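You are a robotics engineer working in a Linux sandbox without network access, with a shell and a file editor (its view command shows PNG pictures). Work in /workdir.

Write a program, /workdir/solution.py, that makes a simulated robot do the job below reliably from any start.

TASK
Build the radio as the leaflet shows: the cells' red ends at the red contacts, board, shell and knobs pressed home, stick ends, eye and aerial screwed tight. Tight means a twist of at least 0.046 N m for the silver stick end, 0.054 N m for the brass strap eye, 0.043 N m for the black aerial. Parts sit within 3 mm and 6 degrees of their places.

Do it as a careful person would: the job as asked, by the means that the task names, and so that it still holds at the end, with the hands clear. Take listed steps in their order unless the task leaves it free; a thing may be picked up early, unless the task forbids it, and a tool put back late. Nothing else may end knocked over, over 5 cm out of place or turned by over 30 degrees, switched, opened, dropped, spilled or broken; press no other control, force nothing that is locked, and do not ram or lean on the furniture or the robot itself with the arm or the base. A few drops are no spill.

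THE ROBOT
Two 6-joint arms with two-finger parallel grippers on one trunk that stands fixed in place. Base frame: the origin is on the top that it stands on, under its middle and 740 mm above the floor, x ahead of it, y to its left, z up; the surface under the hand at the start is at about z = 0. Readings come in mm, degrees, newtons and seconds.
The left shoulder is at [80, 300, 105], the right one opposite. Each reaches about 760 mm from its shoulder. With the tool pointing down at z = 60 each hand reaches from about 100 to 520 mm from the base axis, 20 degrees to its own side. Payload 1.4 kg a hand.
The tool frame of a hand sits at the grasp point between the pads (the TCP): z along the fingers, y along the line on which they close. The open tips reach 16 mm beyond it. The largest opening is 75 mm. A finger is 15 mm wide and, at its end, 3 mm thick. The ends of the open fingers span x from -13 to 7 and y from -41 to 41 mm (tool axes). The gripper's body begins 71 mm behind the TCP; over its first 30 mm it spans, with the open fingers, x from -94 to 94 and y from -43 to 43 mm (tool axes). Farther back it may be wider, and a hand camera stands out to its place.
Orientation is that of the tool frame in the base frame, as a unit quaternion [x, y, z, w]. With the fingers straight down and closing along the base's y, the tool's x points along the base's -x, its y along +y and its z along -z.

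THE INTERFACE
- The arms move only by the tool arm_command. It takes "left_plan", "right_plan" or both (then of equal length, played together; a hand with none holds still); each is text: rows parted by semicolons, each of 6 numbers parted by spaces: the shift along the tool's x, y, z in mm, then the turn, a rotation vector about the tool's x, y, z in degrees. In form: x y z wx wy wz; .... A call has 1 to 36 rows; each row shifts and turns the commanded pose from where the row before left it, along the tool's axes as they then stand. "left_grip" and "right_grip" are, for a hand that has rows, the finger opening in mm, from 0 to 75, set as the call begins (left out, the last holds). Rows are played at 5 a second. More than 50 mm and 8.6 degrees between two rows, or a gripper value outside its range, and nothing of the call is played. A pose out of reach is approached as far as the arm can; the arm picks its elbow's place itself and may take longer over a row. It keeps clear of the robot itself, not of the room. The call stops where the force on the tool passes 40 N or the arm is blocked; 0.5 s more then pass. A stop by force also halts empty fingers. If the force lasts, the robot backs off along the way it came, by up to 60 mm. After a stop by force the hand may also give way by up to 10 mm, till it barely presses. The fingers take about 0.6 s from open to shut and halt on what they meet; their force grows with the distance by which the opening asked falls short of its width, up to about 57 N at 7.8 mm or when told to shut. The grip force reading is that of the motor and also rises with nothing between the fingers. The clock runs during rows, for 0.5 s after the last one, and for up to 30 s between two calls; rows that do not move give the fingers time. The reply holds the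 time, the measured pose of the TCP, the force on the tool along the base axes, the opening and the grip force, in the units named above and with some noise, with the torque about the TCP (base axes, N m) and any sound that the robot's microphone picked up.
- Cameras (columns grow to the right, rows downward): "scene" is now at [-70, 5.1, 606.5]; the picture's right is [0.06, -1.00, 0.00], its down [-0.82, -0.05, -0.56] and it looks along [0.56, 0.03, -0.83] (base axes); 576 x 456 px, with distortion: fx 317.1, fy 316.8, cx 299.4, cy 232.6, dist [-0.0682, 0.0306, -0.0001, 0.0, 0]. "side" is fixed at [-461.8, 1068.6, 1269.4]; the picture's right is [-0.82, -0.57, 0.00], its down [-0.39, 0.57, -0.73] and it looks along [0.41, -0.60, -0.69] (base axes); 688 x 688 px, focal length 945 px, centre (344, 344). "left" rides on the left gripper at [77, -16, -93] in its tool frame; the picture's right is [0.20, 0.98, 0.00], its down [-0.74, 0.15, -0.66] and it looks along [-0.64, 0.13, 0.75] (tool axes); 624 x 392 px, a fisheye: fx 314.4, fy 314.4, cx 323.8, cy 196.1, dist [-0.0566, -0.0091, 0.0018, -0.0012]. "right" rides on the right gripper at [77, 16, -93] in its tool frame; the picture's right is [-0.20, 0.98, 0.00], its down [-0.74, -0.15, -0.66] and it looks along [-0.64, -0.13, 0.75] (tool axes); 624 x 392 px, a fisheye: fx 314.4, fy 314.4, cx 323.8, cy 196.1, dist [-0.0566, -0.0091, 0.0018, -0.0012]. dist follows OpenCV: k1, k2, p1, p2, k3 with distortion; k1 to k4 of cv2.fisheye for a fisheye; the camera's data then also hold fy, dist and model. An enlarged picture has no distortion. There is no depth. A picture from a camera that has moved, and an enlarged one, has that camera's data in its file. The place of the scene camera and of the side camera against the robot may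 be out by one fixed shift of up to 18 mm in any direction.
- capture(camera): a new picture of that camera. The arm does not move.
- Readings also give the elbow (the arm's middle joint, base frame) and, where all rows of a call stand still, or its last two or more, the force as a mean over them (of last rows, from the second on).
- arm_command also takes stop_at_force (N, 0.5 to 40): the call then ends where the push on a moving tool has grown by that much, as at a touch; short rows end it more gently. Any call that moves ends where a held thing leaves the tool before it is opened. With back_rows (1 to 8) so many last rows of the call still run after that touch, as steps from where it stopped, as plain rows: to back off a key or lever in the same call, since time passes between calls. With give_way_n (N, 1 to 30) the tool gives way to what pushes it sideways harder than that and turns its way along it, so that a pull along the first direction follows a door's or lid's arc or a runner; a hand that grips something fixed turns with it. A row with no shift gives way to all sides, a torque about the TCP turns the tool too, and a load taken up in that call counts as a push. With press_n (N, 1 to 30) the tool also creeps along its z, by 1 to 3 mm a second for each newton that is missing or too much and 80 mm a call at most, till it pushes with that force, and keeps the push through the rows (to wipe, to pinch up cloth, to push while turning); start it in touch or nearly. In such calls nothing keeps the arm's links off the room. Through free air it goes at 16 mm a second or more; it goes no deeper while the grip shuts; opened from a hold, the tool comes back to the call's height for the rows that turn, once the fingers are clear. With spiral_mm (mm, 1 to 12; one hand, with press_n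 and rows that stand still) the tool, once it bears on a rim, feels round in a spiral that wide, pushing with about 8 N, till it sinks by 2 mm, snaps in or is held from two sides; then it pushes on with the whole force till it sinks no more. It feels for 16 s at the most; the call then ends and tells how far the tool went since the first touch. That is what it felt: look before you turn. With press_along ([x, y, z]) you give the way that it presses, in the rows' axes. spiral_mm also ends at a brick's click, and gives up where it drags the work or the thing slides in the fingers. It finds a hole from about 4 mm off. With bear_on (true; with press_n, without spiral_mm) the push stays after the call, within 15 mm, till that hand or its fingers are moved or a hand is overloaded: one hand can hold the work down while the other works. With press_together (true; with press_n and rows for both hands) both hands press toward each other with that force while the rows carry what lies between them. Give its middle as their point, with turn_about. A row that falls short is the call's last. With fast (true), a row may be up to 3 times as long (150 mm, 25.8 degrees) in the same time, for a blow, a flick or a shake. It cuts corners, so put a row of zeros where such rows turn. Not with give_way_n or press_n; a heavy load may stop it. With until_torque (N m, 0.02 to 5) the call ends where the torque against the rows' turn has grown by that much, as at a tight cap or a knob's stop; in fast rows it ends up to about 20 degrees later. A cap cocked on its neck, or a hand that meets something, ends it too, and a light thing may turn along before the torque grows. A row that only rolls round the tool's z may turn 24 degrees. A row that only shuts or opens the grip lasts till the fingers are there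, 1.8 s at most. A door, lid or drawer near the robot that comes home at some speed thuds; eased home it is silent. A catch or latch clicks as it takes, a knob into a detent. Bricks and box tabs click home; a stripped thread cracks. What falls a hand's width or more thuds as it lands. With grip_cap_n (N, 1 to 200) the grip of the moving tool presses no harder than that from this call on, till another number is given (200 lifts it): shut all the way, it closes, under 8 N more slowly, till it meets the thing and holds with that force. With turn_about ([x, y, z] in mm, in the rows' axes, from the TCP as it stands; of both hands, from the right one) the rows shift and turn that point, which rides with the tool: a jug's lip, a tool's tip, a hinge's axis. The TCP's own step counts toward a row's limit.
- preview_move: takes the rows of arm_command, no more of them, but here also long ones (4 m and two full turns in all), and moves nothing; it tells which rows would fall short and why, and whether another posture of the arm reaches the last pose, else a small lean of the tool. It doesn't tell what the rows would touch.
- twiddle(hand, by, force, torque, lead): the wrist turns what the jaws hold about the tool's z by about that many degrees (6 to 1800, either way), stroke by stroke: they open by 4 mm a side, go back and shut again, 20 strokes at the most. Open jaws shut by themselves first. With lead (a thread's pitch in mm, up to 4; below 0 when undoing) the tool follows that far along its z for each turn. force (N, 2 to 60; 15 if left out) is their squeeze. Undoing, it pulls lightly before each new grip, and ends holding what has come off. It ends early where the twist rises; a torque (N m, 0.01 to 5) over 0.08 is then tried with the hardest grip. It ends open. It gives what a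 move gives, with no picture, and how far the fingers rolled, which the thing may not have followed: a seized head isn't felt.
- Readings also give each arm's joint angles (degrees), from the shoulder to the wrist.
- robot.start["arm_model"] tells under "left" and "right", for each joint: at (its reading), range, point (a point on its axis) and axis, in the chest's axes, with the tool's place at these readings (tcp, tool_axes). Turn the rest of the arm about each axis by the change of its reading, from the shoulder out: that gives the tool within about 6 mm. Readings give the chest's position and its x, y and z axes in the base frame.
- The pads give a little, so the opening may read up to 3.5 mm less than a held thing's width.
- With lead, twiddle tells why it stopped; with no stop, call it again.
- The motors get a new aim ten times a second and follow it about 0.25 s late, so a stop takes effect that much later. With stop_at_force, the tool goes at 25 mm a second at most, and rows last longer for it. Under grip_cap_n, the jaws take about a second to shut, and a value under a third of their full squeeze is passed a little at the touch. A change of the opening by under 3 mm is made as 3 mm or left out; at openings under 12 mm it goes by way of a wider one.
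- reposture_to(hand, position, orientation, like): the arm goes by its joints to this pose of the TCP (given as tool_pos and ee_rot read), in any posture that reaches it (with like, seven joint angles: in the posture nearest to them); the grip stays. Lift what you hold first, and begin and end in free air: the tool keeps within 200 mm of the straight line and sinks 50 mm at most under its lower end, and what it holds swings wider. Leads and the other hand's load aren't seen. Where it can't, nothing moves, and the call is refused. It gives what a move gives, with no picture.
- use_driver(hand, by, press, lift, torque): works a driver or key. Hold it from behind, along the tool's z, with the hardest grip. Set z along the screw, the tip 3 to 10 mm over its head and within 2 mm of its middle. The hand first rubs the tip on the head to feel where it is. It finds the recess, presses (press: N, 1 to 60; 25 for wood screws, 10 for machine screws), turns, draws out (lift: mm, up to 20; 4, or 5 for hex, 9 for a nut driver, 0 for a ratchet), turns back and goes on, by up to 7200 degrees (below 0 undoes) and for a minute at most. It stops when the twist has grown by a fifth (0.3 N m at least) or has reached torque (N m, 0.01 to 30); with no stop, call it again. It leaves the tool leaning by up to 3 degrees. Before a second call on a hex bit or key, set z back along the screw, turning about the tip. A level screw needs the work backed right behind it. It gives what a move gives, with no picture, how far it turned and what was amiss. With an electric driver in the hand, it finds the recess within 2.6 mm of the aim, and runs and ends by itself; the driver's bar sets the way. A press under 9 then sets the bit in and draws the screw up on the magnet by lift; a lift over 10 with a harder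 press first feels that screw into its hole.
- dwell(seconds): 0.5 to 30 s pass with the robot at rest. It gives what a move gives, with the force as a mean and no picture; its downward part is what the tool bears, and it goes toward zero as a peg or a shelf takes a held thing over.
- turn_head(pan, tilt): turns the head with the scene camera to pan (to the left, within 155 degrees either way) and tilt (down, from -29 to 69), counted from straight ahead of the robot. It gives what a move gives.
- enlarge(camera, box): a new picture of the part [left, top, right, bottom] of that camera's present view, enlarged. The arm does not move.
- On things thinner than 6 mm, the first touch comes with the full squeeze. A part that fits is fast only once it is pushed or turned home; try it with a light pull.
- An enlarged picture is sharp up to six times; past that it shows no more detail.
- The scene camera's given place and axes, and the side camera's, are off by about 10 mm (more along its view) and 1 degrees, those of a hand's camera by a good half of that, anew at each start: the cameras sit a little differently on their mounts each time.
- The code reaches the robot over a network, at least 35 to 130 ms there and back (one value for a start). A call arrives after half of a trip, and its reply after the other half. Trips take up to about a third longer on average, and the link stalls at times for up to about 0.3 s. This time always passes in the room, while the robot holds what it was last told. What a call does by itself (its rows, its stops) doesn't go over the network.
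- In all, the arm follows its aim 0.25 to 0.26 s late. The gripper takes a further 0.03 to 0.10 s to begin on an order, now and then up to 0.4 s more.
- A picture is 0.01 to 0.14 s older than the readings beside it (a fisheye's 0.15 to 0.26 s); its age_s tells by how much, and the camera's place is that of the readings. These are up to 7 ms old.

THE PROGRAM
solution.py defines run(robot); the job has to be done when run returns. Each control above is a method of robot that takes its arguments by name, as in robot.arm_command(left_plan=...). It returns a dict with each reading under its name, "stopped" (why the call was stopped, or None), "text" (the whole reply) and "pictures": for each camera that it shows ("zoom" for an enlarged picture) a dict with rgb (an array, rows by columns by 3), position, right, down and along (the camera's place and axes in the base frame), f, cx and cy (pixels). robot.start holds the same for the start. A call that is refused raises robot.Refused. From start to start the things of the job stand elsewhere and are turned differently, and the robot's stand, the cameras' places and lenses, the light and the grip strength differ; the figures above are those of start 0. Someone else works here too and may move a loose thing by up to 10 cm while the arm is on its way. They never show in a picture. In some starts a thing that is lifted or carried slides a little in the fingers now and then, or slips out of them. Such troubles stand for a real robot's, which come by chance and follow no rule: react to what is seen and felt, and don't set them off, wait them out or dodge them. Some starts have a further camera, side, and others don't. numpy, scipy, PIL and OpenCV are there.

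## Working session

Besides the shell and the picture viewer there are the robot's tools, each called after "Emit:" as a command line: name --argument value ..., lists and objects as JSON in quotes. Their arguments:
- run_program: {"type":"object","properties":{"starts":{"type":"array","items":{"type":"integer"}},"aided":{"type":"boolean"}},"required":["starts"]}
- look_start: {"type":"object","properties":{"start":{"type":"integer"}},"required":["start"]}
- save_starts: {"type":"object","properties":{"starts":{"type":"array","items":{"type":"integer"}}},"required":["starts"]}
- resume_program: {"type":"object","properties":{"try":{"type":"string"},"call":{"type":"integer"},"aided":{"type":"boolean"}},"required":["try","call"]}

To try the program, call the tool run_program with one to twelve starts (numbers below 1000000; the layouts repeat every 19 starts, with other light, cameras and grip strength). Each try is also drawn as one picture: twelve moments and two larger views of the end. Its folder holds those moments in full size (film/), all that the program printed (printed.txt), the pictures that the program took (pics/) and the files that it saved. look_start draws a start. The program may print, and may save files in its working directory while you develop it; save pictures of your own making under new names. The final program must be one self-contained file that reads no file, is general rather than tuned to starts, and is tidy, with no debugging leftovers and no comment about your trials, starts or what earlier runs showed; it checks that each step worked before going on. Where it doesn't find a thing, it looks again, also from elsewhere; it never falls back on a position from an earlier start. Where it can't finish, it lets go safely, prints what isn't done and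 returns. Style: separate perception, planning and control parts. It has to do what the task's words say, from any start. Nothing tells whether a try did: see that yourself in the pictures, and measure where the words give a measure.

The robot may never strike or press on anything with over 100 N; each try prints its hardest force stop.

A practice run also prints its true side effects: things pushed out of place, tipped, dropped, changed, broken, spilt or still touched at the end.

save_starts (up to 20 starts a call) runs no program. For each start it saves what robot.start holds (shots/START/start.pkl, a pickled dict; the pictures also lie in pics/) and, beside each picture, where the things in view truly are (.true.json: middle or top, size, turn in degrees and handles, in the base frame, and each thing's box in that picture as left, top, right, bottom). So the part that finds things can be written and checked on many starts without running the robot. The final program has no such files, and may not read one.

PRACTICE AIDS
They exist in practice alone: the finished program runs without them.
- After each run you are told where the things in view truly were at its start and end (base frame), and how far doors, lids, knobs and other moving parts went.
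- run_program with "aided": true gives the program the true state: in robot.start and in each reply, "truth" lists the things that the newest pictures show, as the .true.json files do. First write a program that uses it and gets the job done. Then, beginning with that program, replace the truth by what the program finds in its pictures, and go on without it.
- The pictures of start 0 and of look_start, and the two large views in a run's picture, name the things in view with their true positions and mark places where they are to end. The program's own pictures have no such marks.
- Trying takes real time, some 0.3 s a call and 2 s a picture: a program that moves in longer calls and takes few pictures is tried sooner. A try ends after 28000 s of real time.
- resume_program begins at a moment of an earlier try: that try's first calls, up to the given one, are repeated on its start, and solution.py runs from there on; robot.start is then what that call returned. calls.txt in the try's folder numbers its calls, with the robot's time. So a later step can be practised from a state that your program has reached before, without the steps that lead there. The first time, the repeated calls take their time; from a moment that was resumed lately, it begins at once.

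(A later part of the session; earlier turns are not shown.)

```bash
cd /workdir && cat src/c_parts.py src/e_fit.py
```

```text
# ======================================================================
# Shapes: the kit and the hand
#
# The radio's frame lies on the mat under the middle of the back shell,
# x to the right and y away from the robot. A part's frame lies in the
# middle of its underside, z up as it is built in.
# ======================================================================

O = (0, 0)
MAT_TOP = 8.0
MAT_CENTRE, MAT_SIZE = (0, 40), (840, 300)
THREAD_LENGTH, THREAD_TURN = 2.6, 1080.0


def jig_shape():
    """The fixed marks of the mat: lettering, the strips round the back shell, pegs, corners and cradles."""
    jig = Shape(3.0).block((4, 150), (72, 12), -1, 0)
    for side in (-1, 1):
        jig.box((side * 93.9, 0), (6, 60), 0, 4.8).box((0, side * 81.8), (70, 6), 0, 4.8)
    for peg in [(-135, 45), (150, 140), (310, 65), (360, 65)]:
        jig.block(peg, (3.5, 3.5), 0, 7)
    for corner in itertools.product((-0.5, 0.5), repeat=2):
        jig.block(MAT_CENTRE + np.multiply(corner, np.subtract(MAT_SIZE, 6)), (6, 6), -MAT_TOP, 0)
    for cradle in itertools.product((126, 174), (-74, -56, -24, -6)):
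        jig.block(cradle, (6, 4), 0, 4)
    return jig


def leaflet_shape(width):
    """The sheet with its panels, leaning back from the middle of its foot; its stand as a stair of blocks."""
    sheet, stand = Shape(3.0).rectangle([0, 148.5, 0], (420, 297)), Shape(3.0)
    for y in (8, 94, 181, 267):
        sheet.line((-202, y, 0), (202, y, 0))
    for x, low in [(-202, 8), (-121, 8), (-40, 94), (40, 8), (121, 94), (202, 8)]:
        sheet.line((x, low, 0), (x, 267, 0))
    for k in range(12):
        stand.block((0, 85 + 6.5 * k), (width, 176 - 13 * k), 0, 12 + 21.5 * (k + 1))
    return Shape(3.0).add(sheet, pose(11 * Z, rot_x(59))), stand


def stand_shape():
    """What the robot itself has standing on the table, in the base frame."""
    stand = Shape().lathe(O, [(0, 52), (48, 52)]).solid(np.vstack([48 * Z + 38 * circle(8), (-70, 0, 400) + 25 * circle(8)]))
    for side in (-1, 1):
        stand.block((60, side * 300), (72, 202), 0, 8).lathe((60, side * 300), [(0, 45), (95, 45)])
    return stand


def back_shape():
    back = Shape(1.5).block(O, (175, 151), 0, 4)
    back.paint('shell', [(x, y, 4) for x in (-65, -45, 45, 65) for y in (-36, -8, 16)])
    back.rectangle([0, 0, 12], (180, 156), 7.3).rectangle([0, 0, 12], (173.9, 149.9), 4.3)
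    back.rectangle([0, 0, 0], (180, 156), 7.3)

    def pocket(xy, size):
        inner, wall = np.add(size, 0.87), 2.3
        for height, outline in [(4, inner), (10.8, inner), (4, inner + 2 * wall), (12, inner + 2 * wall)]:
            back.rectangle(np.r_[xy, height], outline)
        for k in range(4):
            a, b = inner / 2 if k % 2 == 0 else inner[::-1] / 2
            section = [(0, 0), (0, 10.8), (wall - 0.3, 12), (wall, 12), (wall, 0)]
            corners = np.array([(a + out, end * (b + wall), z) for out, z in section for end in (-1, 1)])
            back.solid(corners @ rot_z(90 * k).T + np.r_[xy, 0])

    for side in (-1, 1):
        back.block((side * 88.5, 0), (3, 146), 0, 12).block((0, side * 76.5), (170, 3), 0, 12)
        for y in (38, -30):
            back.block((-side * 85.5, side * y), (2.4, 16), 0, 18)
        back.block((side * 27, 73.5), (12, 2.4), 0, 18)
        pocket((side * 54, 4), (42, 42))
        pocket((side * 73, 56), (16, 20))
        back.lathe((side * 44, 55), [(4, 6.95), (30, 6.95), (30, 4), (38.3, 4), (38.3, 3), (45.8, 3), (47, 2.27)],
                   (0, 1, 3, 6))
        back.lathe((side * 17, 25), [(9, 1.6), (14, 1.6), (15, 0.9)], (2,))
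        back.box((side * 42, -60), (48, 8), 4, 5.5)
        for end in (-1, 1):
            back.box((side * 42 + end * 34.33, -60), (2.1, 9.8), 4, 17.8)
            for y in (-70.75, -49.25):
                back.box((side * 42 + end * 22, y), (5.8, 2.3), 4, 15.3)
    pocket((0, 55), (44, 26))
    pocket((0, -33), (54, 20))
    back.block((0, -73.5), (9, 2.4), 0, 18).box((0, 14), (39.9, 29.9), 4, 8.9)
    return back.lathe((0, -11), [(4, 4), (36, 4), (36, 2.5), (43.5, 2.5), (45, 1.5)], (1, 4))


def board_shape():
    board = Shape().rectangle([0, 0, 3], (42, 32), 2.2).rectangle([0, 0, 0], (42, 32), 2.2).block(O, (41.4, 31.4), 0, 3)
    board.box((0, -2.5), (23.8, 16.8), 3, 14, 'silver').rectangle([0, 11, 4], (22.3, 4.1))
    board.paint('black', [(x, 11, 4) for x in (-9, -5.5, -2, 2, 5.5, 9)])
    for side in (-1, 1):
        board.arc([side * 17, 11, 3], 1.95)
        for y in (-12, -8, -4, 0):
            board.rectangle([side * 17, y, 3], (4.2, 2.2)).paint('brass', (side * 17, y, 3))
        board.paint('green', [(side * x, y, 3) for x, y in [(17, 5), (14, 6), (13, 14), (4, 14.5), (4, -14), (10, -14)]])
    return board.paint('green', [(x, y, 0) for x in (-12, 0, 12) for y in (-10, 0, 10)], -Z)


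def cell_shape():
    cell = Shape(1.2).lathe(O, [(-32.5, 8.4), (-31.9, 9.05), (22, 9.05)], (0, 2), 'yellow')
    cell.lathe(O, [(22, 9.05), (30.9, 9.05), (31.5, 8.4)], (2,), 'red')
    return cell.lathe(O, [(31.5, 3.2), (32.5, 3.2)], (1,))


def module_shape():
    module = Shape().box(O, (43.7, 25.7), 0.15, 24.9, 'purple')
    return module.lathe(O, [(24.9, 4.25), (34.9, 4.25), (34.9, 3), (41.5, 3), (43, 2)], (0, 1, 4))


def display_shape():
    display = Shape().box(O, (53.7, 19.7), 0.15, 27.6, 'black', top=False).rectangle([0, 0, 28.3], (44.1, 15.1))
    for x, y, length, width in [(-11.9, 0, 15.1, 9.1), (9.3, 3, 20.4, 3.2), (5.8, -2.9, 13.3, 3.2)]:
        display.rectangle([x, y, 28.3], (length, width))
    display.paint('black', [(x, y, 28.3) for x in (-17, -12, -7) for y in (-2.5, 0, 2.5)])
    return display.paint('screen', [(x, y, 28.3) for x in (14.5, 17, 19.5) for y in (-5, -2.5, 0)])


def gimbal_shape(colour):
    gimbal = Shape().box(O, (41.7, 41.7), 0.15, 25, colour)
    gimbal.lathe(O, [(25, 14), (29, 12.8), (32.3, 10.3), (35, 6.8), (36.2, 3.5)], (0,), 'black')
    return gimbal.lathe(O, [(36.2, 3.5), (37.4, 3.5), (37.4, 2.05), (45.4, 2.05), (47, 1.05)], (1, 4))


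def switch_shape():
    switch = Shape().box(O, (15.7, 19.7), 0.15, 25.1, 'orange')
    return switch.lathe(O, [(25.1, 3.4), (33, 3.4), (33, 1.6), (45.6, 2.35), (48.1, 1.55)], (0, 1, 4))


def front_shape():
    front = Shape(1.5).rectangle([0, 0, 25], (180, 156), 7.4).rectangle([0, 0, 0], (180, 156), 7.4)
    front.rectangle([0, -33, 25], (45.8, 15.8)).arc([0, 55, 25], 5.8).arc([0, -11, 25], 5.1)
    front.paint('black', [(x, -33, 25) for x in (-15, -5, 5, 15)])
    for side in (-1, 1):
        front.arc([side * 54, 4, 25], 15.95).arc([side * 54, 4, 25], 20.8)
        front.arc([side * 73, 56, 25], 4.8).arc([side * 44, 55, 25], 5.3)
        front.paint('black', [side * 54, 4, 25] + 18.4 * circle(4))
        front.paint('white', [(side * x, y, 25) for x in (28, 80) for y in (-68, -45, -18, 32, 70)])
    rounded = [(i * 82.6, j * 70.6, z) + 7.4 * out for i in (-1, 1) for j in (-1, 1) for z in (0, 25) for out in circle(16)]
    return front.solid(rounded)


def eye_shape():
    eye = Shape(0.8).lathe(O, [(0, 8), (9.9, 8), (11.1, 6.75)], (0, 1, 2), 'brass').arc([0, 0, 0], 2.8)
    return eye.add(Shape(0.8).hoop(np.zeros(3), 6.5, 1.45, 'brass'), pose((0, 0, 17), rot_x(90)))


def knob_shape():
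    knob = Shape(0.8).lathe(O, [(0, 8.5), (14.8, 8.55), (16, 7.3)], (0, 1, 2), 'black').arc([0, 0, 0], 3.3)
    return knob.paint('black', 4 * circle(4) + 16 * Z).paint('black', 6 * circle(4), -Z)


def stick_end_shape():
    end = Shape(0.7).lathe(O, [(0, 6.03), (18.7, 6.05), (20, 4.8)], (0, 1, 2), 'silver')
    return end.arc([0, 0, 0], 2.3).paint('silver', 2 * circle(3) + 20 * Z)


def aerial_shape():
    aerial = Shape(1.2).lathe(O, [(0, 7), (11.2, 7)], (0, 1), 'brass')
    return aerial.lathe(O, [(11.2, 6.2), (38.5, 6), (75.7, 4.2), (79, 2.8)], (3,), 'black')


@functools.lru_cache(maxsize=64)
def finger_shape(opening):
    """Both fingers in the tool's frame, as far as the hand's camera sees them."""
    fingers = Shape(1.5)
    for side in (-1, 1):
        def at(x, y, z):
            return x - 0.6, side * (y + opening / 2 + 0.08), z - 1.3
        front = [at(6.5, 0, 16), at(6.75, 0, 0), at(7.3, 2.3, -40)]
        outer = [at(6.5, 2.77, 16), at(6.9, 7.4, -11.3), at(7.3, 18.9, -40)]
        back = [at(-5.4, 0, 16), at(-27.4, 0.6, -10), at(-44.4, 1.7, -30)]
        for chain in (front, outer, back, [outer[0], front[0], back[0]]):
            for a, b in zip(chain, chain[1:]):
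                fingers.line(a, b)
        fingers.solid(front[:2] + outer[:2] + back[:2] + [at(-5.4, 1, 16)])
        fingers.solid(front[1:] + outer[1:] + back[1:] + [at(7.5, 30, -62), at(7.5, 3, -62), at(-80, 3, -62)])
    return fingers


@dataclass(frozen=True)
class Hold:
    """Two opposite faces of a part by which the fingers can take it."""
    centre: tuple   # the point between them, in the part's frame
    closing: tuple  # the direction across them; None for any direction across a round part
    width: float
    depth: float    # how far past the centre the fingertips go, coming from above


@dataclass(eq=False)
class Kind:
    name: str
    shape: Shape
    colour: str       # the colour by which it is found
    symmetry: int     # it looks the same this many times in a turn about its z; 0 if it is round
    rests: list       # the directions of its own frame that can point up when it lies on the table
    holds: list
    seats: list       # its poses in the radio's frame
    fastening: str    # 'set', 'press' or 'screw'
    entry: float      # height above its seat at which it first can touch its guides
    torque: float = 0.0
    spare: float = 0.0  # it is let go this far above its seat, where the fingers have no room to go on
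    crown: tuple = None  # where the fingertips can press it home

    def __post_init__(self):
        self.corners = self.shape.corners()
        self.middle = (self.corners.min(axis=0) + self.corners.max(axis=0)) / 2
        self.radius = norm(self.corners - self.middle).max()
        self.spins = 0 if self.holds[0].closing is None else self.symmetry  # its symmetry to the fingers
        self.depth_error = 0.6 + 22 / self.radius  # of the distance that its size in a picture tells
        self.stop = THREAD_LENGTH if self.fastening == 'screw' else self.spare  # it slides down to this height


def seats(*places, R=None):
    return [pose(place, R) for place in places]


def box_holds(size, height, depth):
    return [Hold((0, 0, height), tuple(axis), width, depth) for axis, width in zip((X, Y), size)]


JIG, BACK, STAND = jig_shape(), back_shape(), stand_shape()
MAT = Shape(3.0).rectangle(np.r_[MAT_CENTRE, 0], MAT_SIZE).block(MAT_CENTRE, MAT_SIZE, -MAT_TOP, 0).add(JIG)
WALLS = Shape().block((710, 0), (200, 2000), 0, 2000)
LEAFLET, LEAFLET_STAND = leaflet_shape(430)
LEAFLET_PLACE = pose((0, 222, -MAT_TOP))  # it stands no nearer than this
BOARD = Kind('main board', board_shape(), 'silver', 1, [Z, -Z], [Hold((0, -2.5, 9), tuple(X), 24, 4.5)],
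             seats((0, 14, 9)), 'press', 6, crown=(0, -2.5, 14))
CELL = Kind('cell', cell_shape(), 'yellow', 0, [X, Z, -Z], [Hold((0, 0, 0), None, 18, 4)],
            seats((-41.8, -60, 14.5), (42.2, -60, 14.5), R=rot_y(90)), 'set', 13, spare=3.5)
MODULE = Kind('radio module', module_shape(), 'purple', 2, [Z, X, Y], box_holds((44, 26), 17, 5),
              seats((0, 55, 4)), 'set', 8)
DISPLAY = Kind('display', display_shape(), 'black', 1, [Z, Y, -Y, -Z, X, -X], box_holds((54, 20), 18, 5),
               seats((0, -33, 4)), 'set', 8)
RED_GIMBAL = Kind('red gimbal', gimbal_shape('red'), 'red', 4, [Z, X], box_holds((42, 42), 17, 5),
                  seats((-54, 4, 4)), 'set', 8)
BLUE_GIMBAL = Kind('blue gimbal', gimbal_shape('blue'), 'blue', 4, [Z, X], box_holds((42, 42), 17, 5),
                   seats((54, 4, 4)), 'set', 8)
SWITCH = Kind('switch', switch_shape(), 'orange', 2, [Z, X, Y], box_holds((16, 20), 17, 5),
              seats((-73, 56, 4), (73, 56, 4)), 'set', 8)
FRONT = Kind('front shell', front_shape(), 'white', 1, [Z], [Hold((0, -59.25, 21), tuple(Y), 37.5, 3)],
             seats((0, 0, 12)), 'press', 18, spare=4, crown=(0, 15, 25))
EYE = Kind('strap eye', eye_shape(), 'brass', 2, [Z, Y, X, X + Y, X - Y], [Hold((0, 0, 6), None, 16, 3.5)],
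           seats((0, -11, 37)), 'screw', 8, 0.054)
KNOB = Kind('knob', knob_shape(), 'black', 0, [Z, X, -Z], [Hold((0, 0, 8), None, 17, 4)],
            seats((-44, 55, 38.3), (44, 55, 38.3)), 'press', 8.7, crown=(0, 0, 16))
STICK_END = Kind('stick end', stick_end_shape(), 'silver', 0, [Z, X, -Z], [Hold((0, 0, 12), None, 12, 6)],
                 seats((-54, 4, 43.3), (54, 4, 43.3)), 'screw', 7.7, 0.046)
AERIAL = Kind('aerial', aerial_shape(), 'black', 0, [Z, X], [Hold((0, 0, 7), None, 14, 4)],
              seats((0, 55, 38.9)), 'screw', 8.1, 0.043)
SEARCH_ORDER = [FRONT, RED_GIMBAL, BLUE_GIMBAL, MODULE, CELL, SWITCH, DISPLAY, AERIAL, KNOB, EYE, BOARD, STICK_END]
LEAFLET_ORDER = [BOARD, CELL, MODULE, DISPLAY, RED_GIMBAL, BLUE_GIMBAL, SWITCH, FRONT, EYE, KNOB, STICK_END, AERIAL]


# ======================================================================
# Perception: fitting a shape to the edges in pictures
# ======================================================================

EDGE_CONTRAST = 0.035  # change of log colour per pixel at which an edge counts half


@dataclass
class Fit:
    T: np.ndarray            # the shape's pose
    support: float           # share of the visible edge points that lie on an edge of the picture
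    length: float            # mm of edge that were in view
    information: np.ndarray  # inverse covariance of a step along the shape's own axes


def hidden(points, eye, hiders):
    """For each point: does one of the hiders, given as (shape, pose, skin), stand in front of it?"""
    behind = np.zeros(len(points), bool)
    for shape, T, skin in hiders:
        back = inverse(T)
        behind |= shape.hides(apply(back, points), apply(back, eye), skin)
    return behind


class Outline:
    """The edge points of a shape that one picture can show."""

    def __init__(self, picture, shape, T, hiders=(), limit=900):
        eye = apply(inverse(T), picture.eye)
        points, tangents = shape.edges_from(eye)
        world = apply(T, points)
        keep = np.flatnonzero(picture.contains(picture.project(world), 4) & (picture.scale(world) > 0)
                              & (norm(np.cross(tangents, unit(points - eye))) > 0.25))
        stride = len(keep) // (2 * limit) + 1
        keep = keep[::stride]
        keep = keep[~shape.hides(points[keep], eye)]
        keep = keep[~hidden(world[keep], picture.eye, hiders)]
        self.picture, self.chosen, self.points, self.tangents = picture, keep, points[keep], tangents[keep]
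        self.spacing = shape.spacing * stride
        self.pixels = picture.project(world[keep])
        self.scale = picture.scale(world[keep])
        along = unit(picture.project(apply(T, self.points + 0.1 * self.tangents)) - self.pixels)
        self.normals = np.c_[-along[:, 1], along[:, 0]]
        self.found = self.strength = None

    def search(self, reach, count=4):
        """Notes the strongest edges within reach (mm) across each point, as offsets in pixels."""
        scale = np.median(self.scale)
        pitch = max(1.0, reach * scale / 16)
        half = int(np.ceil(reach * scale / pitch)) + 4
        offsets = pitch * np.arange(-half, half + 1)
        along = self.normals @ [[0, -1], [1, 0]]
        sideways = np.linspace(-1, 1, 5) * max(1.5, 0.5 * scale * min(self.spacing, 2.0))
        grid = (self.pixels[:, None, None] + offsets[:, None] * self.normals[:, None, None]
                + sideways[:, None, None] * along[:, None, None])
        profile = self.picture.sample(self.picture.tones, grid).mean(axis=1)
        slope = norm(profile[:, 3:-1] - profile[:, 1:-3] + 0.5 * (profile[:, 4:] - profile[:, :-4])) / 4
        left, middle, right = slope[:, :-2], slope[:, 1:-1], slope[:, 2:]
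        peaks = np.where((middle >= left) & (middle > right), middle, 0)
        best = np.argsort(-peaks, axis=1)[:, :count]
        left, middle, right, peaks = (np.take_along_axis(a, best, 1) for a in (left, middle, right, peaks))
        between = np.clip(0.5 * (left - right) / np.minimum(left - 2 * middle + right, -1e-9), -0.5, 0.5)
        self.found = offsets[best + 3] + pitch * between
        self.strength = peaks ** 2 / (peaks ** 2 + EDGE_CONTRAST ** 2)
        return self

    def misses(self, T):
        """How far (mm) each noted edge lies from its point at pose T, and how a step of T moves the point."""
        to_camera = inverse(self.picture.T) @ T
        local = apply(to_camera, self.points)
        pixels = self.picture.centre + self.picture.f * local[:, :2] / local[:, 2:]
        moved = ((pixels - self.pixels) * self.normals).sum(axis=1)
        pull = np.c_[self.normals, -(self.normals * local[:, :2]).sum(axis=1) / local[:, 2]] @ to_camera[:3, :3]
        return (self.found - moved[:, None]) / self.scale[:, None], np.c_[pull, np.radians(np.cross(self.points, pull))]

    def blur(self, spread):
        """The spread (mm) to allow, which is never finer than the pixels."""
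        return np.hypot(spread, 0.8 / self.scale)

    def votes(self, misses, spread):
        return self.strength * np.exp(-0.5 * (misses / self.blur(spread)[:, None]) ** 2)


def belief(T, shift, tilt, spin=None, axes=np.eye(3)):
    """Information matrix for steps of T, from tolerances along and about the given world axes."""
    shift, turns = np.broadcast_to(shift, 3), np.broadcast_to(tilt, 3).astype(float)
    if spin is not None:
        turns[2] = spin
    local = np.kron(np.eye(2), axes.T @ T[:3, :3])
    return local.T @ np.diag(1.0 / np.r_[shift, turns] ** 2) @ local


def fit_shape(pictures, shape, T, prior, hiders=None, reaches=(4.0, 2.0, 1.0), expected=None):
    """Moves the shape from pose T until its edges lie on those of the pictures.

    The prior (an information matrix) holds it near the expected pose, or else near T.
    hiders gives for each picture the (shape, pose, skin) of what may stand in front.
    """
    expected = T if expected is None else expected
    hiders = hiders or [()] * len(pictures)
    information, outlines = np.zeros((6, 6)), []
    for reach in reaches:
        outlines = [Outline(p, shape, T, h) for p, h in zip(pictures, hiders)]
        outlines = [o.search(reach) for o in outlines if len(o.points) > 5]
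        for spread in reach * np.array([0.5, 0.35, 0.25, 0.17, 0.12, 0.12]):
            information, gradient = np.zeros((6, 6)), -prior @ step_between(expected, T)
            for outline in outlines:
                misses, slopes = outline.misses(T)
                votes = outline.votes(misses, spread)
                votes /= votes.sum(axis=1, keepdims=True) + 0.25
                votes *= (outline.spacing / 5.0 / outline.blur(max(spread / 2, 0.12)) ** 2)[:, None]
                information += (slopes.T * votes.sum(axis=1)) @ slopes
                gradient += slopes.T @ (votes * misses).sum(axis=1)
            T = stepped(T, np.linalg.solve(information + prior, gradient))
    length = sum(o.spacing * len(o.points) for o in outlines)
    agreeing = sum(o.spacing * o.votes(o.misses(T)[0], 0.25).max(axis=1).sum() for o in outlines)
    return Fit(T, agreeing / max(length, 1.0), length, information)
```

```bash
cd /workdir && cat src/f_find.py src/g_map.py
```

```text
# ======================================================================
# Perception: finding a part in a picture
# ======================================================================

# Each colour as log red/green, log blue/green, the spread of these, and its
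# range of log brightness against the mat.
PAINTS = {
    'red': (1.00, -0.09, 0.28, -1.7, 1.0), 'orange': (0.58, -0.88, 0.22, -1.2, 1.0),
    'yellow': (0.15, -0.95, 0.22, -0.6, 1.5), 'brass': (0.10, -0.76, 0.25, -1.0, 1.2),
    'blue': (-0.66, 0.48, 0.25, -1.1, 1.0), 'purple': (0.50, 0.76, 0.25, -1.5, 1.0),
    'green': (-0.72, -0.38, 0.18, -1.2, 0.0), 'screen': (-0.13, -0.21, 0.18, -0.1, 1.5),
    'black': (-0.04, 0.00, 0.30, -4.0, -0.55), 'silver': (-0.03, -0.02, 0.19, -0.75, 1.5),
    'shell': (-0.04, 0.04, 0.2, -1.6, 0.1), 'white': (0.01, -0.01, 0.15, 0.0, 1.5), 'mat': (-0.37, -0.22, 0.14, -1.0, 1.0)}
EDGE_DIRECTIONS = 8


def hue_likeness(tones, colour):
    red, blue, spread = PAINTS[colour][:3]
    distance = (tones[..., 0] - tones[..., 1] - red) ** 2 + (tones[..., 2] - tones[..., 1] - blue) ** 2
    return np.exp(-0.5 * (distance / spread ** 2) ** 2)


def mat_brightness(tones):
    """The log brightness that the mat has in this light, from the mat or else from the table."""
    tones = tones[::4, ::4].reshape(-1, 3)
    green = hue_likeness(tones, 'mat') > 0.5
    return np.median(tones[green, 1]) if green.mean() > 0.1 else np.percentile(tones[:, 1], 70) - 0.3


def likeness(tones, level, colour):
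    """How well, from 0 to 1, these pixels show the colour."""
    low, high = PAINTS[colour][3:]
    brightness = tones[..., 1] - level
    return hue_likeness(tones, colour) * np.clip(0.5 + 3 * np.minimum(brightness - low, high - brightness), 0, 1)


def structure(tones):
    """The entries xx, yy, xy of the structure tensor of each pixel."""
    gx, gy = cv2.Sobel(tones, cv2.CV_32F, 1, 0) / 8, cv2.Sobel(tones, cv2.CV_32F, 0, 1) / 8
    return (gx * gx).sum(axis=2), (gy * gy).sum(axis=2), (gx * gy).sum(axis=2)


def silhouettes(picture, things, margin):
    """The pixels within a margin of the things, given as (shape, pose), that stand before the camera."""
    mask = np.zeros(picture.rgb.shape[:2], np.uint8)
    for shape, T in things:
        for corners in (apply(T, solid) for solid in shape.solids):
            if (apply(inverse(picture.T), corners)[:, 2] > 20).all():
                cv2.fillConvexPoly(mask, cv2.convexHull(picture.project(corners).astype(np.int32)), 1)
    return cv2.dilate(mask, np.ones((2 * int(margin) + 1,) * 2)) > 0


def colour_patches(picture, kind, known):
    """Pixels and strengths of the patches with corners that have the colours and the size of this kind.

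    What the known things cover counts far less.
    """
    scale = picture.scale(picture.at_height(picture.size / 2, MAT_TOP))
    size = 0.35 * kind.holds[0].width * scale
    fresh = np.where(silhouettes(picture, known, 3 * scale), 0.05, 1).astype(np.float32)
    xx, yy, xy = (cv2.GaussianBlur(fresh * entry / (1 + 20 * np.abs(entry)), (0, 0), size) for entry in structure(picture.tones))
    corners, level = size * (xx + yy - np.hypot(xx - yy, 2 * xy)), mat_brightness(picture.tones)
    coloured = np.mean([cv2.GaussianBlur(fresh * likeness(picture.tones, level, colour), (0, 0), size) ** 0.5
                        for colour in set(kind.shape.paints)], axis=0)
    strength = coloured * corners / (corners + 0.02)
    peaks = (strength == cv2.dilate(strength, np.ones((2 * int(size) + 1,) * 2))) & (strength > 0.01)
    return np.argwhere(peaks)[:, ::-1], strength[peaks]


def visible_spots(picture, shape, T, hiders=()):
    """Pixels, colours and weights of the painted spots that the picture can show."""
    eye = apply(inverse(T), picture.eye)
    points, normals = shape.spots[:, :3], shape.spots[:, 3:]
    pixels = picture.project(apply(T, points))
    keep = np.flatnonzero(((unit(eye - points) * normals).sum(axis=1) > 0.25) & picture.contains(pixels, 2))
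    keep = keep[~shape.hides(points[keep], eye)]
    keep = keep[~hidden(apply(T, points[keep]), picture.eye, hiders)]
    _, group, counts = np.unique(shape.paints[keep], return_inverse=True, return_counts=True)
    weights = counts[group] ** -0.5
    return pixels[keep], shape.paints[keep], weights / max(weights.sum(), 1e-9)


def colour_agreement(picture, shape, T, hiders=()):
    pixels, colours, weights = visible_spots(picture, shape, T, hiders)
    tones, level = picture.sample(picture.tones, pixels), mat_brightness(picture.tones)
    return sum(likeness(tones[colours == c], level, c) @ weights[colours == c] for c in set(colours))


class Matcher:
    """Slides the looks of a shape over a coarse cut-out of a picture, but not over other things, given as (shape, pose)."""

    RADIUS = 24  # pixels that the shape's radius takes in the cut-out

    def __init__(self, picture, shape, centre, radius, reach, others=()):
        self.picture, self.shape, self.colours = picture, shape, sorted(set(shape.paints))
        scale = picture.scale(centre)
        self.zoom = min(1.0, self.RADIUS / (radius * scale))
        self.reach = int(np.ceil(reach * scale * self.zoom))
        half = int(1.7 * radius * scale * self.zoom) + self.reach
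        self.origin = picture.project(centre) - half / self.zoom
        smooth = cv2.GaussianBlur(picture.tones, (0, 0), 0.4 / self.zoom)
        to_cut = self.zoom * np.c_[np.eye(2), -self.origin]
        tones = cv2.warpAffine(smooth, to_cut, (2 * half + 1,) * 2, borderMode=cv2.BORDER_REPLICATE)
        xx, yy, xy = structure(tones)
        direction, strength = np.arctan2(2 * xy, xx - yy) / 2, (xx + yy) / (xx + yy + 0.05 ** 2)
        layers = [cv2.GaussianBlur(strength * np.cos(direction - np.pi * k / EDGE_DIRECTIONS) ** 8, (0, 0), 0.8)
                  for k in range(EDGE_DIRECTIONS)]
        level = mat_brightness(picture.tones)
        layers += [likeness(tones, level, colour) for colour in self.colours]
        covered = cv2.warpAffine(silhouettes(picture, others, 0).astype(np.float32), to_cut, tones.shape[:2])
        self.windows = np.lib.stride_tricks.sliding_window_view(
            np.array(layers, np.float32) * (1 - 0.7 * covered), (2 * self.reach + 1,) * 2, axis=(1, 2))

    def _votes(self, layers, pixels):
        cells = np.round((pixels - self.origin) * self.zoom).astype(int) - self.reach
        columns, rows = np.clip(cells, 0, self.windows.shape[1] - 1).T
        return self.windows[layers, rows, columns]

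    def slide(self, T, middle, hiders=()):
        """The best score of the shape so turned, and its pose there, at the same height."""
        outline = Outline(self.picture, self.shape, T, hiders, limit=80)
        if len(outline.points) < 10:
            return 0.0, T
        directions = np.arctan2(outline.normals[:, 1], outline.normals[:, 0]) * EDGE_DIRECTIONS / np.pi
        scores = self._votes(np.round(directions).astype(int) % EDGE_DIRECTIONS, outline.pixels).mean(axis=0)
        pixels, colours, weights = visible_spots(self.picture, self.shape, T, hiders)
        if len(pixels):
            layers = EDGE_DIRECTIONS + np.searchsorted(self.colours, colours)
            scores = scores + 0.4 * np.tensordot(weights, self._votes(layers, pixels), 1)
        row, column = np.unravel_index(scores.argmax(), scores.shape)
        centre = apply(T, middle)
        pixel = self.picture.project(centre) + (np.array([column, row]) - self.reach) / self.zoom
        return scores.max(), shifted(T, self.picture.at_height(pixel, centre[2]) - centre)


def narrowing(reach):
    """Search reaches that halve down to about a millimetre."""
    return np.geomspace(max(reach, 2.0), 1.0, max(2, round(np.log2(reach)) + 1))


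def resting_turns(kind, uphill, step=8.0):
    """All the ways in which a part of this kind can lie level, or stand leaning where the ground has a step."""
    for up in kind.rests:
        period = 360 if abs(up[2]) < 0.5 else 360 / kind.symmetry if kind.symmetry else step
        for yaw in np.linspace(0, period, round(period / step), endpoint=False):
            yield rot_z(yaw) @ turn_onto(up, Z)
            if up is kind.rests[0] and norm(uphill) > 0.5 and kind.radius > 15:
                yield turn(13 * np.cross(unit(uphill), Z)) @ rot_z(yaw) @ turn_onto(up, Z)


def underside(shape, T):
    """Points along the edges and the lowest lines of a shape at pose T."""
    centres, axes, radii = shape.rounds[:, :3], shape.rounds[:, 3:6], shape.rounds[:, 6:7]
    lowest = centres - radii * unit(T[2, :3] - axes * (axes @ T[2, :3])[:, None])
    return apply(T, np.vstack([shape.edges[:, :3], lowest]))


def same_look(kind, A, B, shift=4.0, angle=20.0):
    """Do two poses of a part come to the same, as far as its symmetry lets one tell?"""
    if norm(apply(A, kind.middle) - apply(B, kind.middle)) > shift:
        return False
    return norm(step_between(A, nearest_twin(kind.symmetry, B, A))[3:]) < angle


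def nearest_twin(symmetry, T, like):
    """Among the poses that this symmetry makes the same as T, the one that is turned most like the other."""
    D = T[:3, :3].T @ like[:3, :3]
    spin = np.degrees(np.arctan2(D[1, 0] - D[0, 1], D[0, 0] + D[1, 1]))
    if symmetry:
        spin = round(spin * symmetry / 360) * 360 / symmetry
    return T @ pose(R=rot_z(spin))


@dataclass
class Sighting:
    T: np.ndarray
    score: float         # from 0 to 1, by edges and colours
    lead: float = 1.0    # by how much it beats the best different reading of the picture


def judge(picture, kind, fit, hiders=()):
    colours = colour_agreement(picture, kind.shape, fit.T, hiders)
    return Sighting(fit.T, fit.support * (0.3 + 0.7 * colours) if fit.length > kind.radius else 0.0)


def along_sight(picture, kind, T, point, expected, tolerances):
    """Slides a fitted part along the line of sight to one of its points, toward where that point is expected."""
    seen, weights = apply(T, point), np.power(tolerances, -2.0)
    ray = unit(seen - picture.eye)
    return shifted(T, ray * (weights * ray @ (expected - seen)) / (weights @ ray ** 2 + kind.depth_error ** -2))


def fit_resting(picture, kind, T, ground, hiders=()):
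    """Fits a part that rests on the ground, a height map: level if it can be, else leaning."""
    shape, reaches = kind.shape, narrowing(0.14 * kind.radius)

    def settled(T):
        points = underside(shape, T)
        return shifted(T, -Z * (points[:, 2] - ground.floor(points)).min())

    fit = fit_shape([picture], shape, T, belief(T, (10, 10, 1), 0.7, 15), [hiders], reaches)
    fit = leaning = fit_shape([picture], shape, fit.T, belief(T, (10, 10, 3), 0.7, 15), [hiders], reaches[-1:], T)
    for tolerance, reach in ((5, reaches), (2, reaches[-2:])):
        expected = settled(leaning.T)
        leaning = fit_shape([picture], shape, leaning.T, belief(expected, (10, 10, tolerance), 10, 15),
                            [hiders], reach, expected)
    uneven = np.ptp(ground.floor(underside(shape, leaning.T)[:, None] + 4 * circle(4))) > 1
    if leaning.support > fit.support + (0.03 if uneven or kind is EYE else 0.08):
        fit = leaning
    sighting = judge(picture, kind, fit, hiders)
    expected = apply(settled(fit.T), kind.middle)
    sighting.T = along_sight(picture, kind, fit.T, kind.middle, expected, (99, 99, 0.5))
    return sighting


def locate(picture, kind, near, reach, ground, hiders, others, tries=6):
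    """Looks for a resting part within reach of a point, however it may lie."""
    floor = ground.floor(near[None])[0]
    matcher = Matcher(picture, kind.shape, near, kind.radius, reach + 0.5 * kind.radius, others)
    matches = []
    for R in resting_turns(kind, np.minimum(ground.floor(near + kind.radius * circle(24)), MAT_TOP) @ circle(24) / 24):
        height = floor - ((kind.corners - kind.middle) @ R[2]).min()
        centre = picture.at_height(picture.project(near), height)
        matches.append(matcher.slide(pose(centre - R @ kind.middle, R), kind.middle, hiders))
    matches.sort(key=lambda match: -match[0])
    starts = []
    for score, T in matches:
        if len(starts) < tries and score > 0.8 * matches[0][0] and not any(same_look(kind, T, S) for S in starts):
            starts.append(T)
    sightings = []
    for T in starts:
        centre = apply(T, kind.middle)
        lift = ground.floor(centre[None])[0] - floor
        T = shifted(T, picture.at_height(picture.project(centre), centre[2] + lift) - centre)
        sightings.append(fit_resting(picture, kind, T, ground, hiders))
    return best_of(kind, sightings)


def share_in_view(picture, shape, T, hiders):
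    return len(Outline(picture, shape, T, hiders).points) / max(len(Outline(picture, shape, T).points), 1)


def best_of(kind, sightings):
    best = max(sightings, key=lambda s: s.score)
    rivals = [s.score for s in sightings if not same_look(kind, s.T, best.T, kind.radius / 2, 35)]
    return Sighting(best.T, best.score, best.score - max(rivals, default=0.0))


def find_radio(picture, guess, reach, yaws, tilt):
    """Fits the back shell to a picture whose camera may be far from where it is thought to be."""
    matcher = Matcher(picture, BACK, guess[:3, 3], 75, reach)
    matches = sorted((matcher.slide(guess @ pose(R=rot_z(yaw)), 8 * Z, picture.hiders) for yaw in yaws), key=lambda m: -m[0])
    fits = []
    for T, first in itertools.product([matches[0][1], guess, matches[1][1]], (6, 14)):
        fit = fit_shape([picture], BACK, T, belief(T, 20, tilt), [picture.hiders], narrowing(first))
        fits.append(fit_shape([picture], BACK, fit.T, belief(T, 40, 2 * tilt), [picture.hiders], (2, 1, 0.7)))
        if fits[-1].support > 0.68:
            break
    return max(fits, key=lambda fit: fit.support)


def find_leaflet(picture, guess):
    matcher = Matcher(picture, LEAFLET, apply(guess, (0, 80, 135)), 150, 180)
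    starts = [matcher.slide(guess @ pose(R=rot_z(yaw)), (0, 80, 135))[1] for yaw in range(-15, 16, 3)]
    fits = [fit_shape([picture], LEAFLET, T, belief(T, (20, 20, 0.7), 0.2, 3), reaches=(14, 7, 4)) for T in starts]
    return max(fits, key=lambda fit: fit.support)


def find_fingers(pictures, openings):
    """Fits the fingers to pictures that are posed in the tool's frame, each with its own opening."""
    prior, first = belief(np.eye(4), 6, 0.6), finger_shape(openings[0])
    starts = [pose(shift) for shift in itertools.product((-7, 0, 7), (-6, 0, 6), (-7, 0, 7))]
    rough = [fit_shape(pictures[:1], first, T, prior, reaches=(4, 2), expected=np.eye(4)) for T in starts]
    T = max(rough, key=lambda fit: fit.support).T
    return [fit_shape([picture], finger_shape(opening), T, prior, reaches=(2, 1, 0.7), expected=np.eye(4))
            for picture, opening in zip(pictures, openings)]


def fit_held(picture, kind, T, tolerances):
    """Fits a part between the fingers, where it is expected or else where it has slid or swung to.

    The tolerances tell how far the point at which it is held may have moved along the base's axes.
    """
    axes, hiders = picture.tool[:3, :3], [picture.hiders]
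    held_at = apply(inverse(T) @ picture.tool, 12 * Z)

    def fitted(start, slide, swing, reaches):
        fit = fit_shape([picture], kind.shape, start, belief(T, (slide, 0.5, slide), (0.5, swing, 0.5), axes=axes),
                        hiders, reaches, T)
        return fit_shape([picture], kind.shape, fit.T, belief(T, slide + 2, (0.5, swing, 0.5), axes=axes),
                         hiders, (1, 0.8), T)

    firm = fitted(T, 0.8, 0.6, (3, 1.5))
    hinge = picture.tool @ pose(12 * Z)
    starts = [shifted(T, -drop * Z) for drop in (0, 5)]
    starts += [hinge @ pose(R=rot_y(swing)) @ inverse(hinge) @ T for swing in (-12, 12)]
    loose = max((fitted(start, 4, 10, (5, 2.5, 1.5)) for start in starts), key=lambda fit: fit.support)
    sighting = judge(picture, kind, loose if loose.support > firm.support + 0.06 else firm, picture.hiders)
    sighting.T = along_sight(picture, kind, sighting.T, held_at, hinge[:3, 3], tolerances)
    return sighting


def come_to_rest(kind, T, ground):
    """The pose into which a part that is let go at pose T will most likely settle."""
    upward = T[2, :3]
    choices = [Z, -Z, unit(upward * (1, 1, 0))] if not kind.spins else [side * axis for side in (1, -1) for axis in (X, Y, Z)]
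    R = turn_onto(T[:3, :3] @ max(choices, key=lambda up: up @ upward), Z) @ T[:3, :3]
    centre = apply(T, kind.middle)
    centre[2] = ground.floor(centre) - ((kind.corners - kind.middle) @ R[2]).min()
    return pose(centre - R @ kind.middle, R)


# ======================================================================
# Perception: what stands where
# ======================================================================

CLEARLY_SEEN, FOUND = 0.62, 0.38  # scores of a sighting


class HeightMap:
    """The height of whatever stands on the table, in cells of a millimetre."""

    ORIGIN, SIZE = np.array([-150, -700]), (1000, 1550)
    MARGINS = (1, 3, 6, 12, 18, 24)

    def __init__(self, things):
        """things lists (shape, pose) pairs."""
        self.heights = np.zeros(self.SIZE, np.float32)
        solids = [apply(T, corners) for shape, T in things for corners in shape.solids]
        for corners in sorted(solids, key=lambda c: c[:, 2].max()):
            outline = cv2.convexHull(np.round(16 * (corners[:, :2] - self.ORIGIN)[:, ::-1]).astype(np.int32))
            cv2.fillConvexPoly(self.heights, outline, float(corners[:, 2].max()), shift=4)

    @staticmethod
    def _disc(radius):
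        return cv2.getStructuringElement(cv2.MORPH_ELLIPSE, (2 * radius + 1,) * 2)

    def _widened(self):
        layers = [self.heights]
        for growth in np.diff(np.r_[0, self.MARGINS]):
            layers.append(cv2.dilate(layers[-1], self._disc(growth)))
        return np.array(layers[1:])

    def _narrowed(self):
        return cv2.erode(self.heights, self._disc(2))

    def _cells(self, points):
        return tuple(np.clip((points[..., k] - self.ORIGIN[k] + 0.5).astype(int), 0, self.SIZE[k] - 1) for k in (0, 1))

    def height(self, points, level):
        """The greatest height within the margin of this level around each point."""
        return self._widened[(np.minimum(level, len(self.MARGINS) - 1), *self._cells(points))]

    def floor(self, points):
        """The height of what is wide enough to carry a part at these points."""
        return self._narrowed[self._cells(points)]


@dataclass(eq=False)
class Part:
    kind: Kind
    T: np.ndarray = None  # None while it is in a hand or its place is unknown
    seat: int = None      # which of its kind's seats it has been put on
    sure: bool = True     # false while it is open which end of it has the hole


class Bench:
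    """The table with the arms, the radio, the leaflet and the parts."""

    def __init__(self, arms, radio):
        self.arms, self.radio = arms, radio
        self.leaflet = (leaflet_shape(760)[1], radio @ LEAFLET_PLACE)  # until it is found, wherever it might stand
        self.parts = [Part(kind) for kind in LEAFLET_ORDER for _ in kind.seats]
        self.misses = []  # (kind, point) wherever a close look has not found what was expected

    def seat_pose(self, kind, seat):
        return self.radio @ kind.seats[seat]

    def placed(self, without=None):
        return [part for part in self.parts if part.T is not None and part is not without]

    def heights(self, without=None):
        fixed = [(MAT, self.radio), (BACK, self.radio), (WALLS, self.radio), (STAND, np.eye(4)), self.leaflet]
        return HeightMap(fixed + [(part.kind.shape, part.T) for part in self.placed(without)])

    def ground(self):
        """The heights of what a loose part can rest on."""
        seated = [(part.kind.shape, part.T) for part in self.placed() if part.seat is not None]
        return HeightMap([(MAT, self.radio), (BACK, self.radio)] + seated)

    def hiders(self, picture, point, radius, without=None):
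        """What may stand between a picture's camera and a ball around this point."""
        def in_the_way(centre, size):
            sight = point - picture.eye
            along = np.clip((centre - picture.eye) @ sight / (sight @ sight), 0, 1)
            return norm(picture.eye + along * sight - centre) < size + radius
        things = [(part.kind.shape, part.T, 1.0) for part in self.placed(without)
                  if in_the_way(apply(part.T, part.kind.middle), part.kind.radius)]
        if without is not BACK and in_the_way(self.radio[:3, 3], 120):
            things.append((BACK, self.radio, 1.0))
        return things + picture.hiders

    def on_table(self, points):
        """For each point: is it on the part of the table where loose things can lie?"""
        x, y = apply(inverse(self.radio), points)[..., :2].T
        return (np.abs(x) < 600) & (y < 330) & (points[..., 0] > 30)

    def likely_places(self, pictures, kind):
        """Points at which the pictures have a patch that could be a part of this kind, the most telling first."""
        known = [(BACK, self.radio), (JIG, self.radio), (STAND, np.eye(4)), self.leaflet]
        known += [(part.kind.shape, part.T) for part in self.placed()]
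        places = []
        for picture in pictures:
            pixels, strengths = colour_patches(picture, kind, known + [hider[:2] for hider in picture.hiders])
            points = picture.at_height(pixels, MAT_TOP + 10)
            places += [place for place, fine in zip(zip(strengths, points), self.on_table(points)) if fine]
        chosen = []
        for _, point in sorted(places, key=lambda place: -place[0]):
            if all(norm(point - other) > 0.7 * kind.radius for other in chosen):
                chosen.append(point)
        return chosen

    def sight(self, picture, part, near, reach):
        """The best reading of a picture as this part, resting within reach of a point."""
        kind, ground = part.kind, self.ground()
        hiders = self.hiders(picture, near, kind.radius, without=part)
        others = [(other.kind.shape, other.T) for other in self.placed(part)]
        sighting = locate(picture, kind, near, reach, ground, hiders, others)
        sighting.score *= min(1, share_in_view(picture, kind.shape, sighting.T, hiders) / 0.7)
        return sighting

    def confirm(self, view):
        """Forgets the places of those loose parts that are no longer seen there. view(point, radius) takes a picture."""
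        for part in [part for part in self.placed() if part.seat is None]:
            kind, centre = part.kind, apply(part.T, part.kind.middle)
            picture = view(centre, 2 * kind.radius + 15)
            if share_in_view(picture, kind.shape, part.T, self.hiders(picture, centre, kind.radius, part)) > 0.5:
                sighting = self.sight(picture, part, centre, kind.radius / 2)
                if sighting.score < FOUND:
                    part.T = None
                elif norm(apply(sighting.T, kind.middle) - centre) > 5:
                    part.T, part.sure = sighting.T, False

    def search(self, view, overviews):
        """Finds the parts whose places are unknown. view(point, radius) takes a closer picture."""
        tried = {}
        for count, least in ((2, CLEARLY_SEEN), (5, CLEARLY_SEEN), (8, FOUND)):
            for part in sorted(self.lost(), key=lambda part: SEARCH_ORDER.index(part.kind)):
                kind, best = part.kind, Sighting(None, least)
                for point in self.likely_places(overviews, kind)[:count]:
                    key = (kind, *np.round(point))
                    if key not in tried:
                        tried[key] = self.sight(view(point, 2 * kind.radius + 15), part, point, kind.radius / 2)
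                    if tried[key].score > best.score and self.has_room(kind, tried[key].T):
                        best = tried[key]
                    if best.score > CLEARLY_SEEN:
                        break
                part.T, part.sure = best.T, False

    def lost(self):
        return [part for part in self.parts if part.T is None]

    def has_room(self, kind, T):
        """Can a part of this kind be at pose T, where no other is and where it has not been missed before?"""
        centre = apply(T, kind.middle)
        if any(missed is kind and norm(point - centre) < 12 for missed, point in self.misses):
            return False
        return all(part.kind.shape.distance(apply(inverse(part.T), centre[None]))[0] > 3 for part in self.placed())
```

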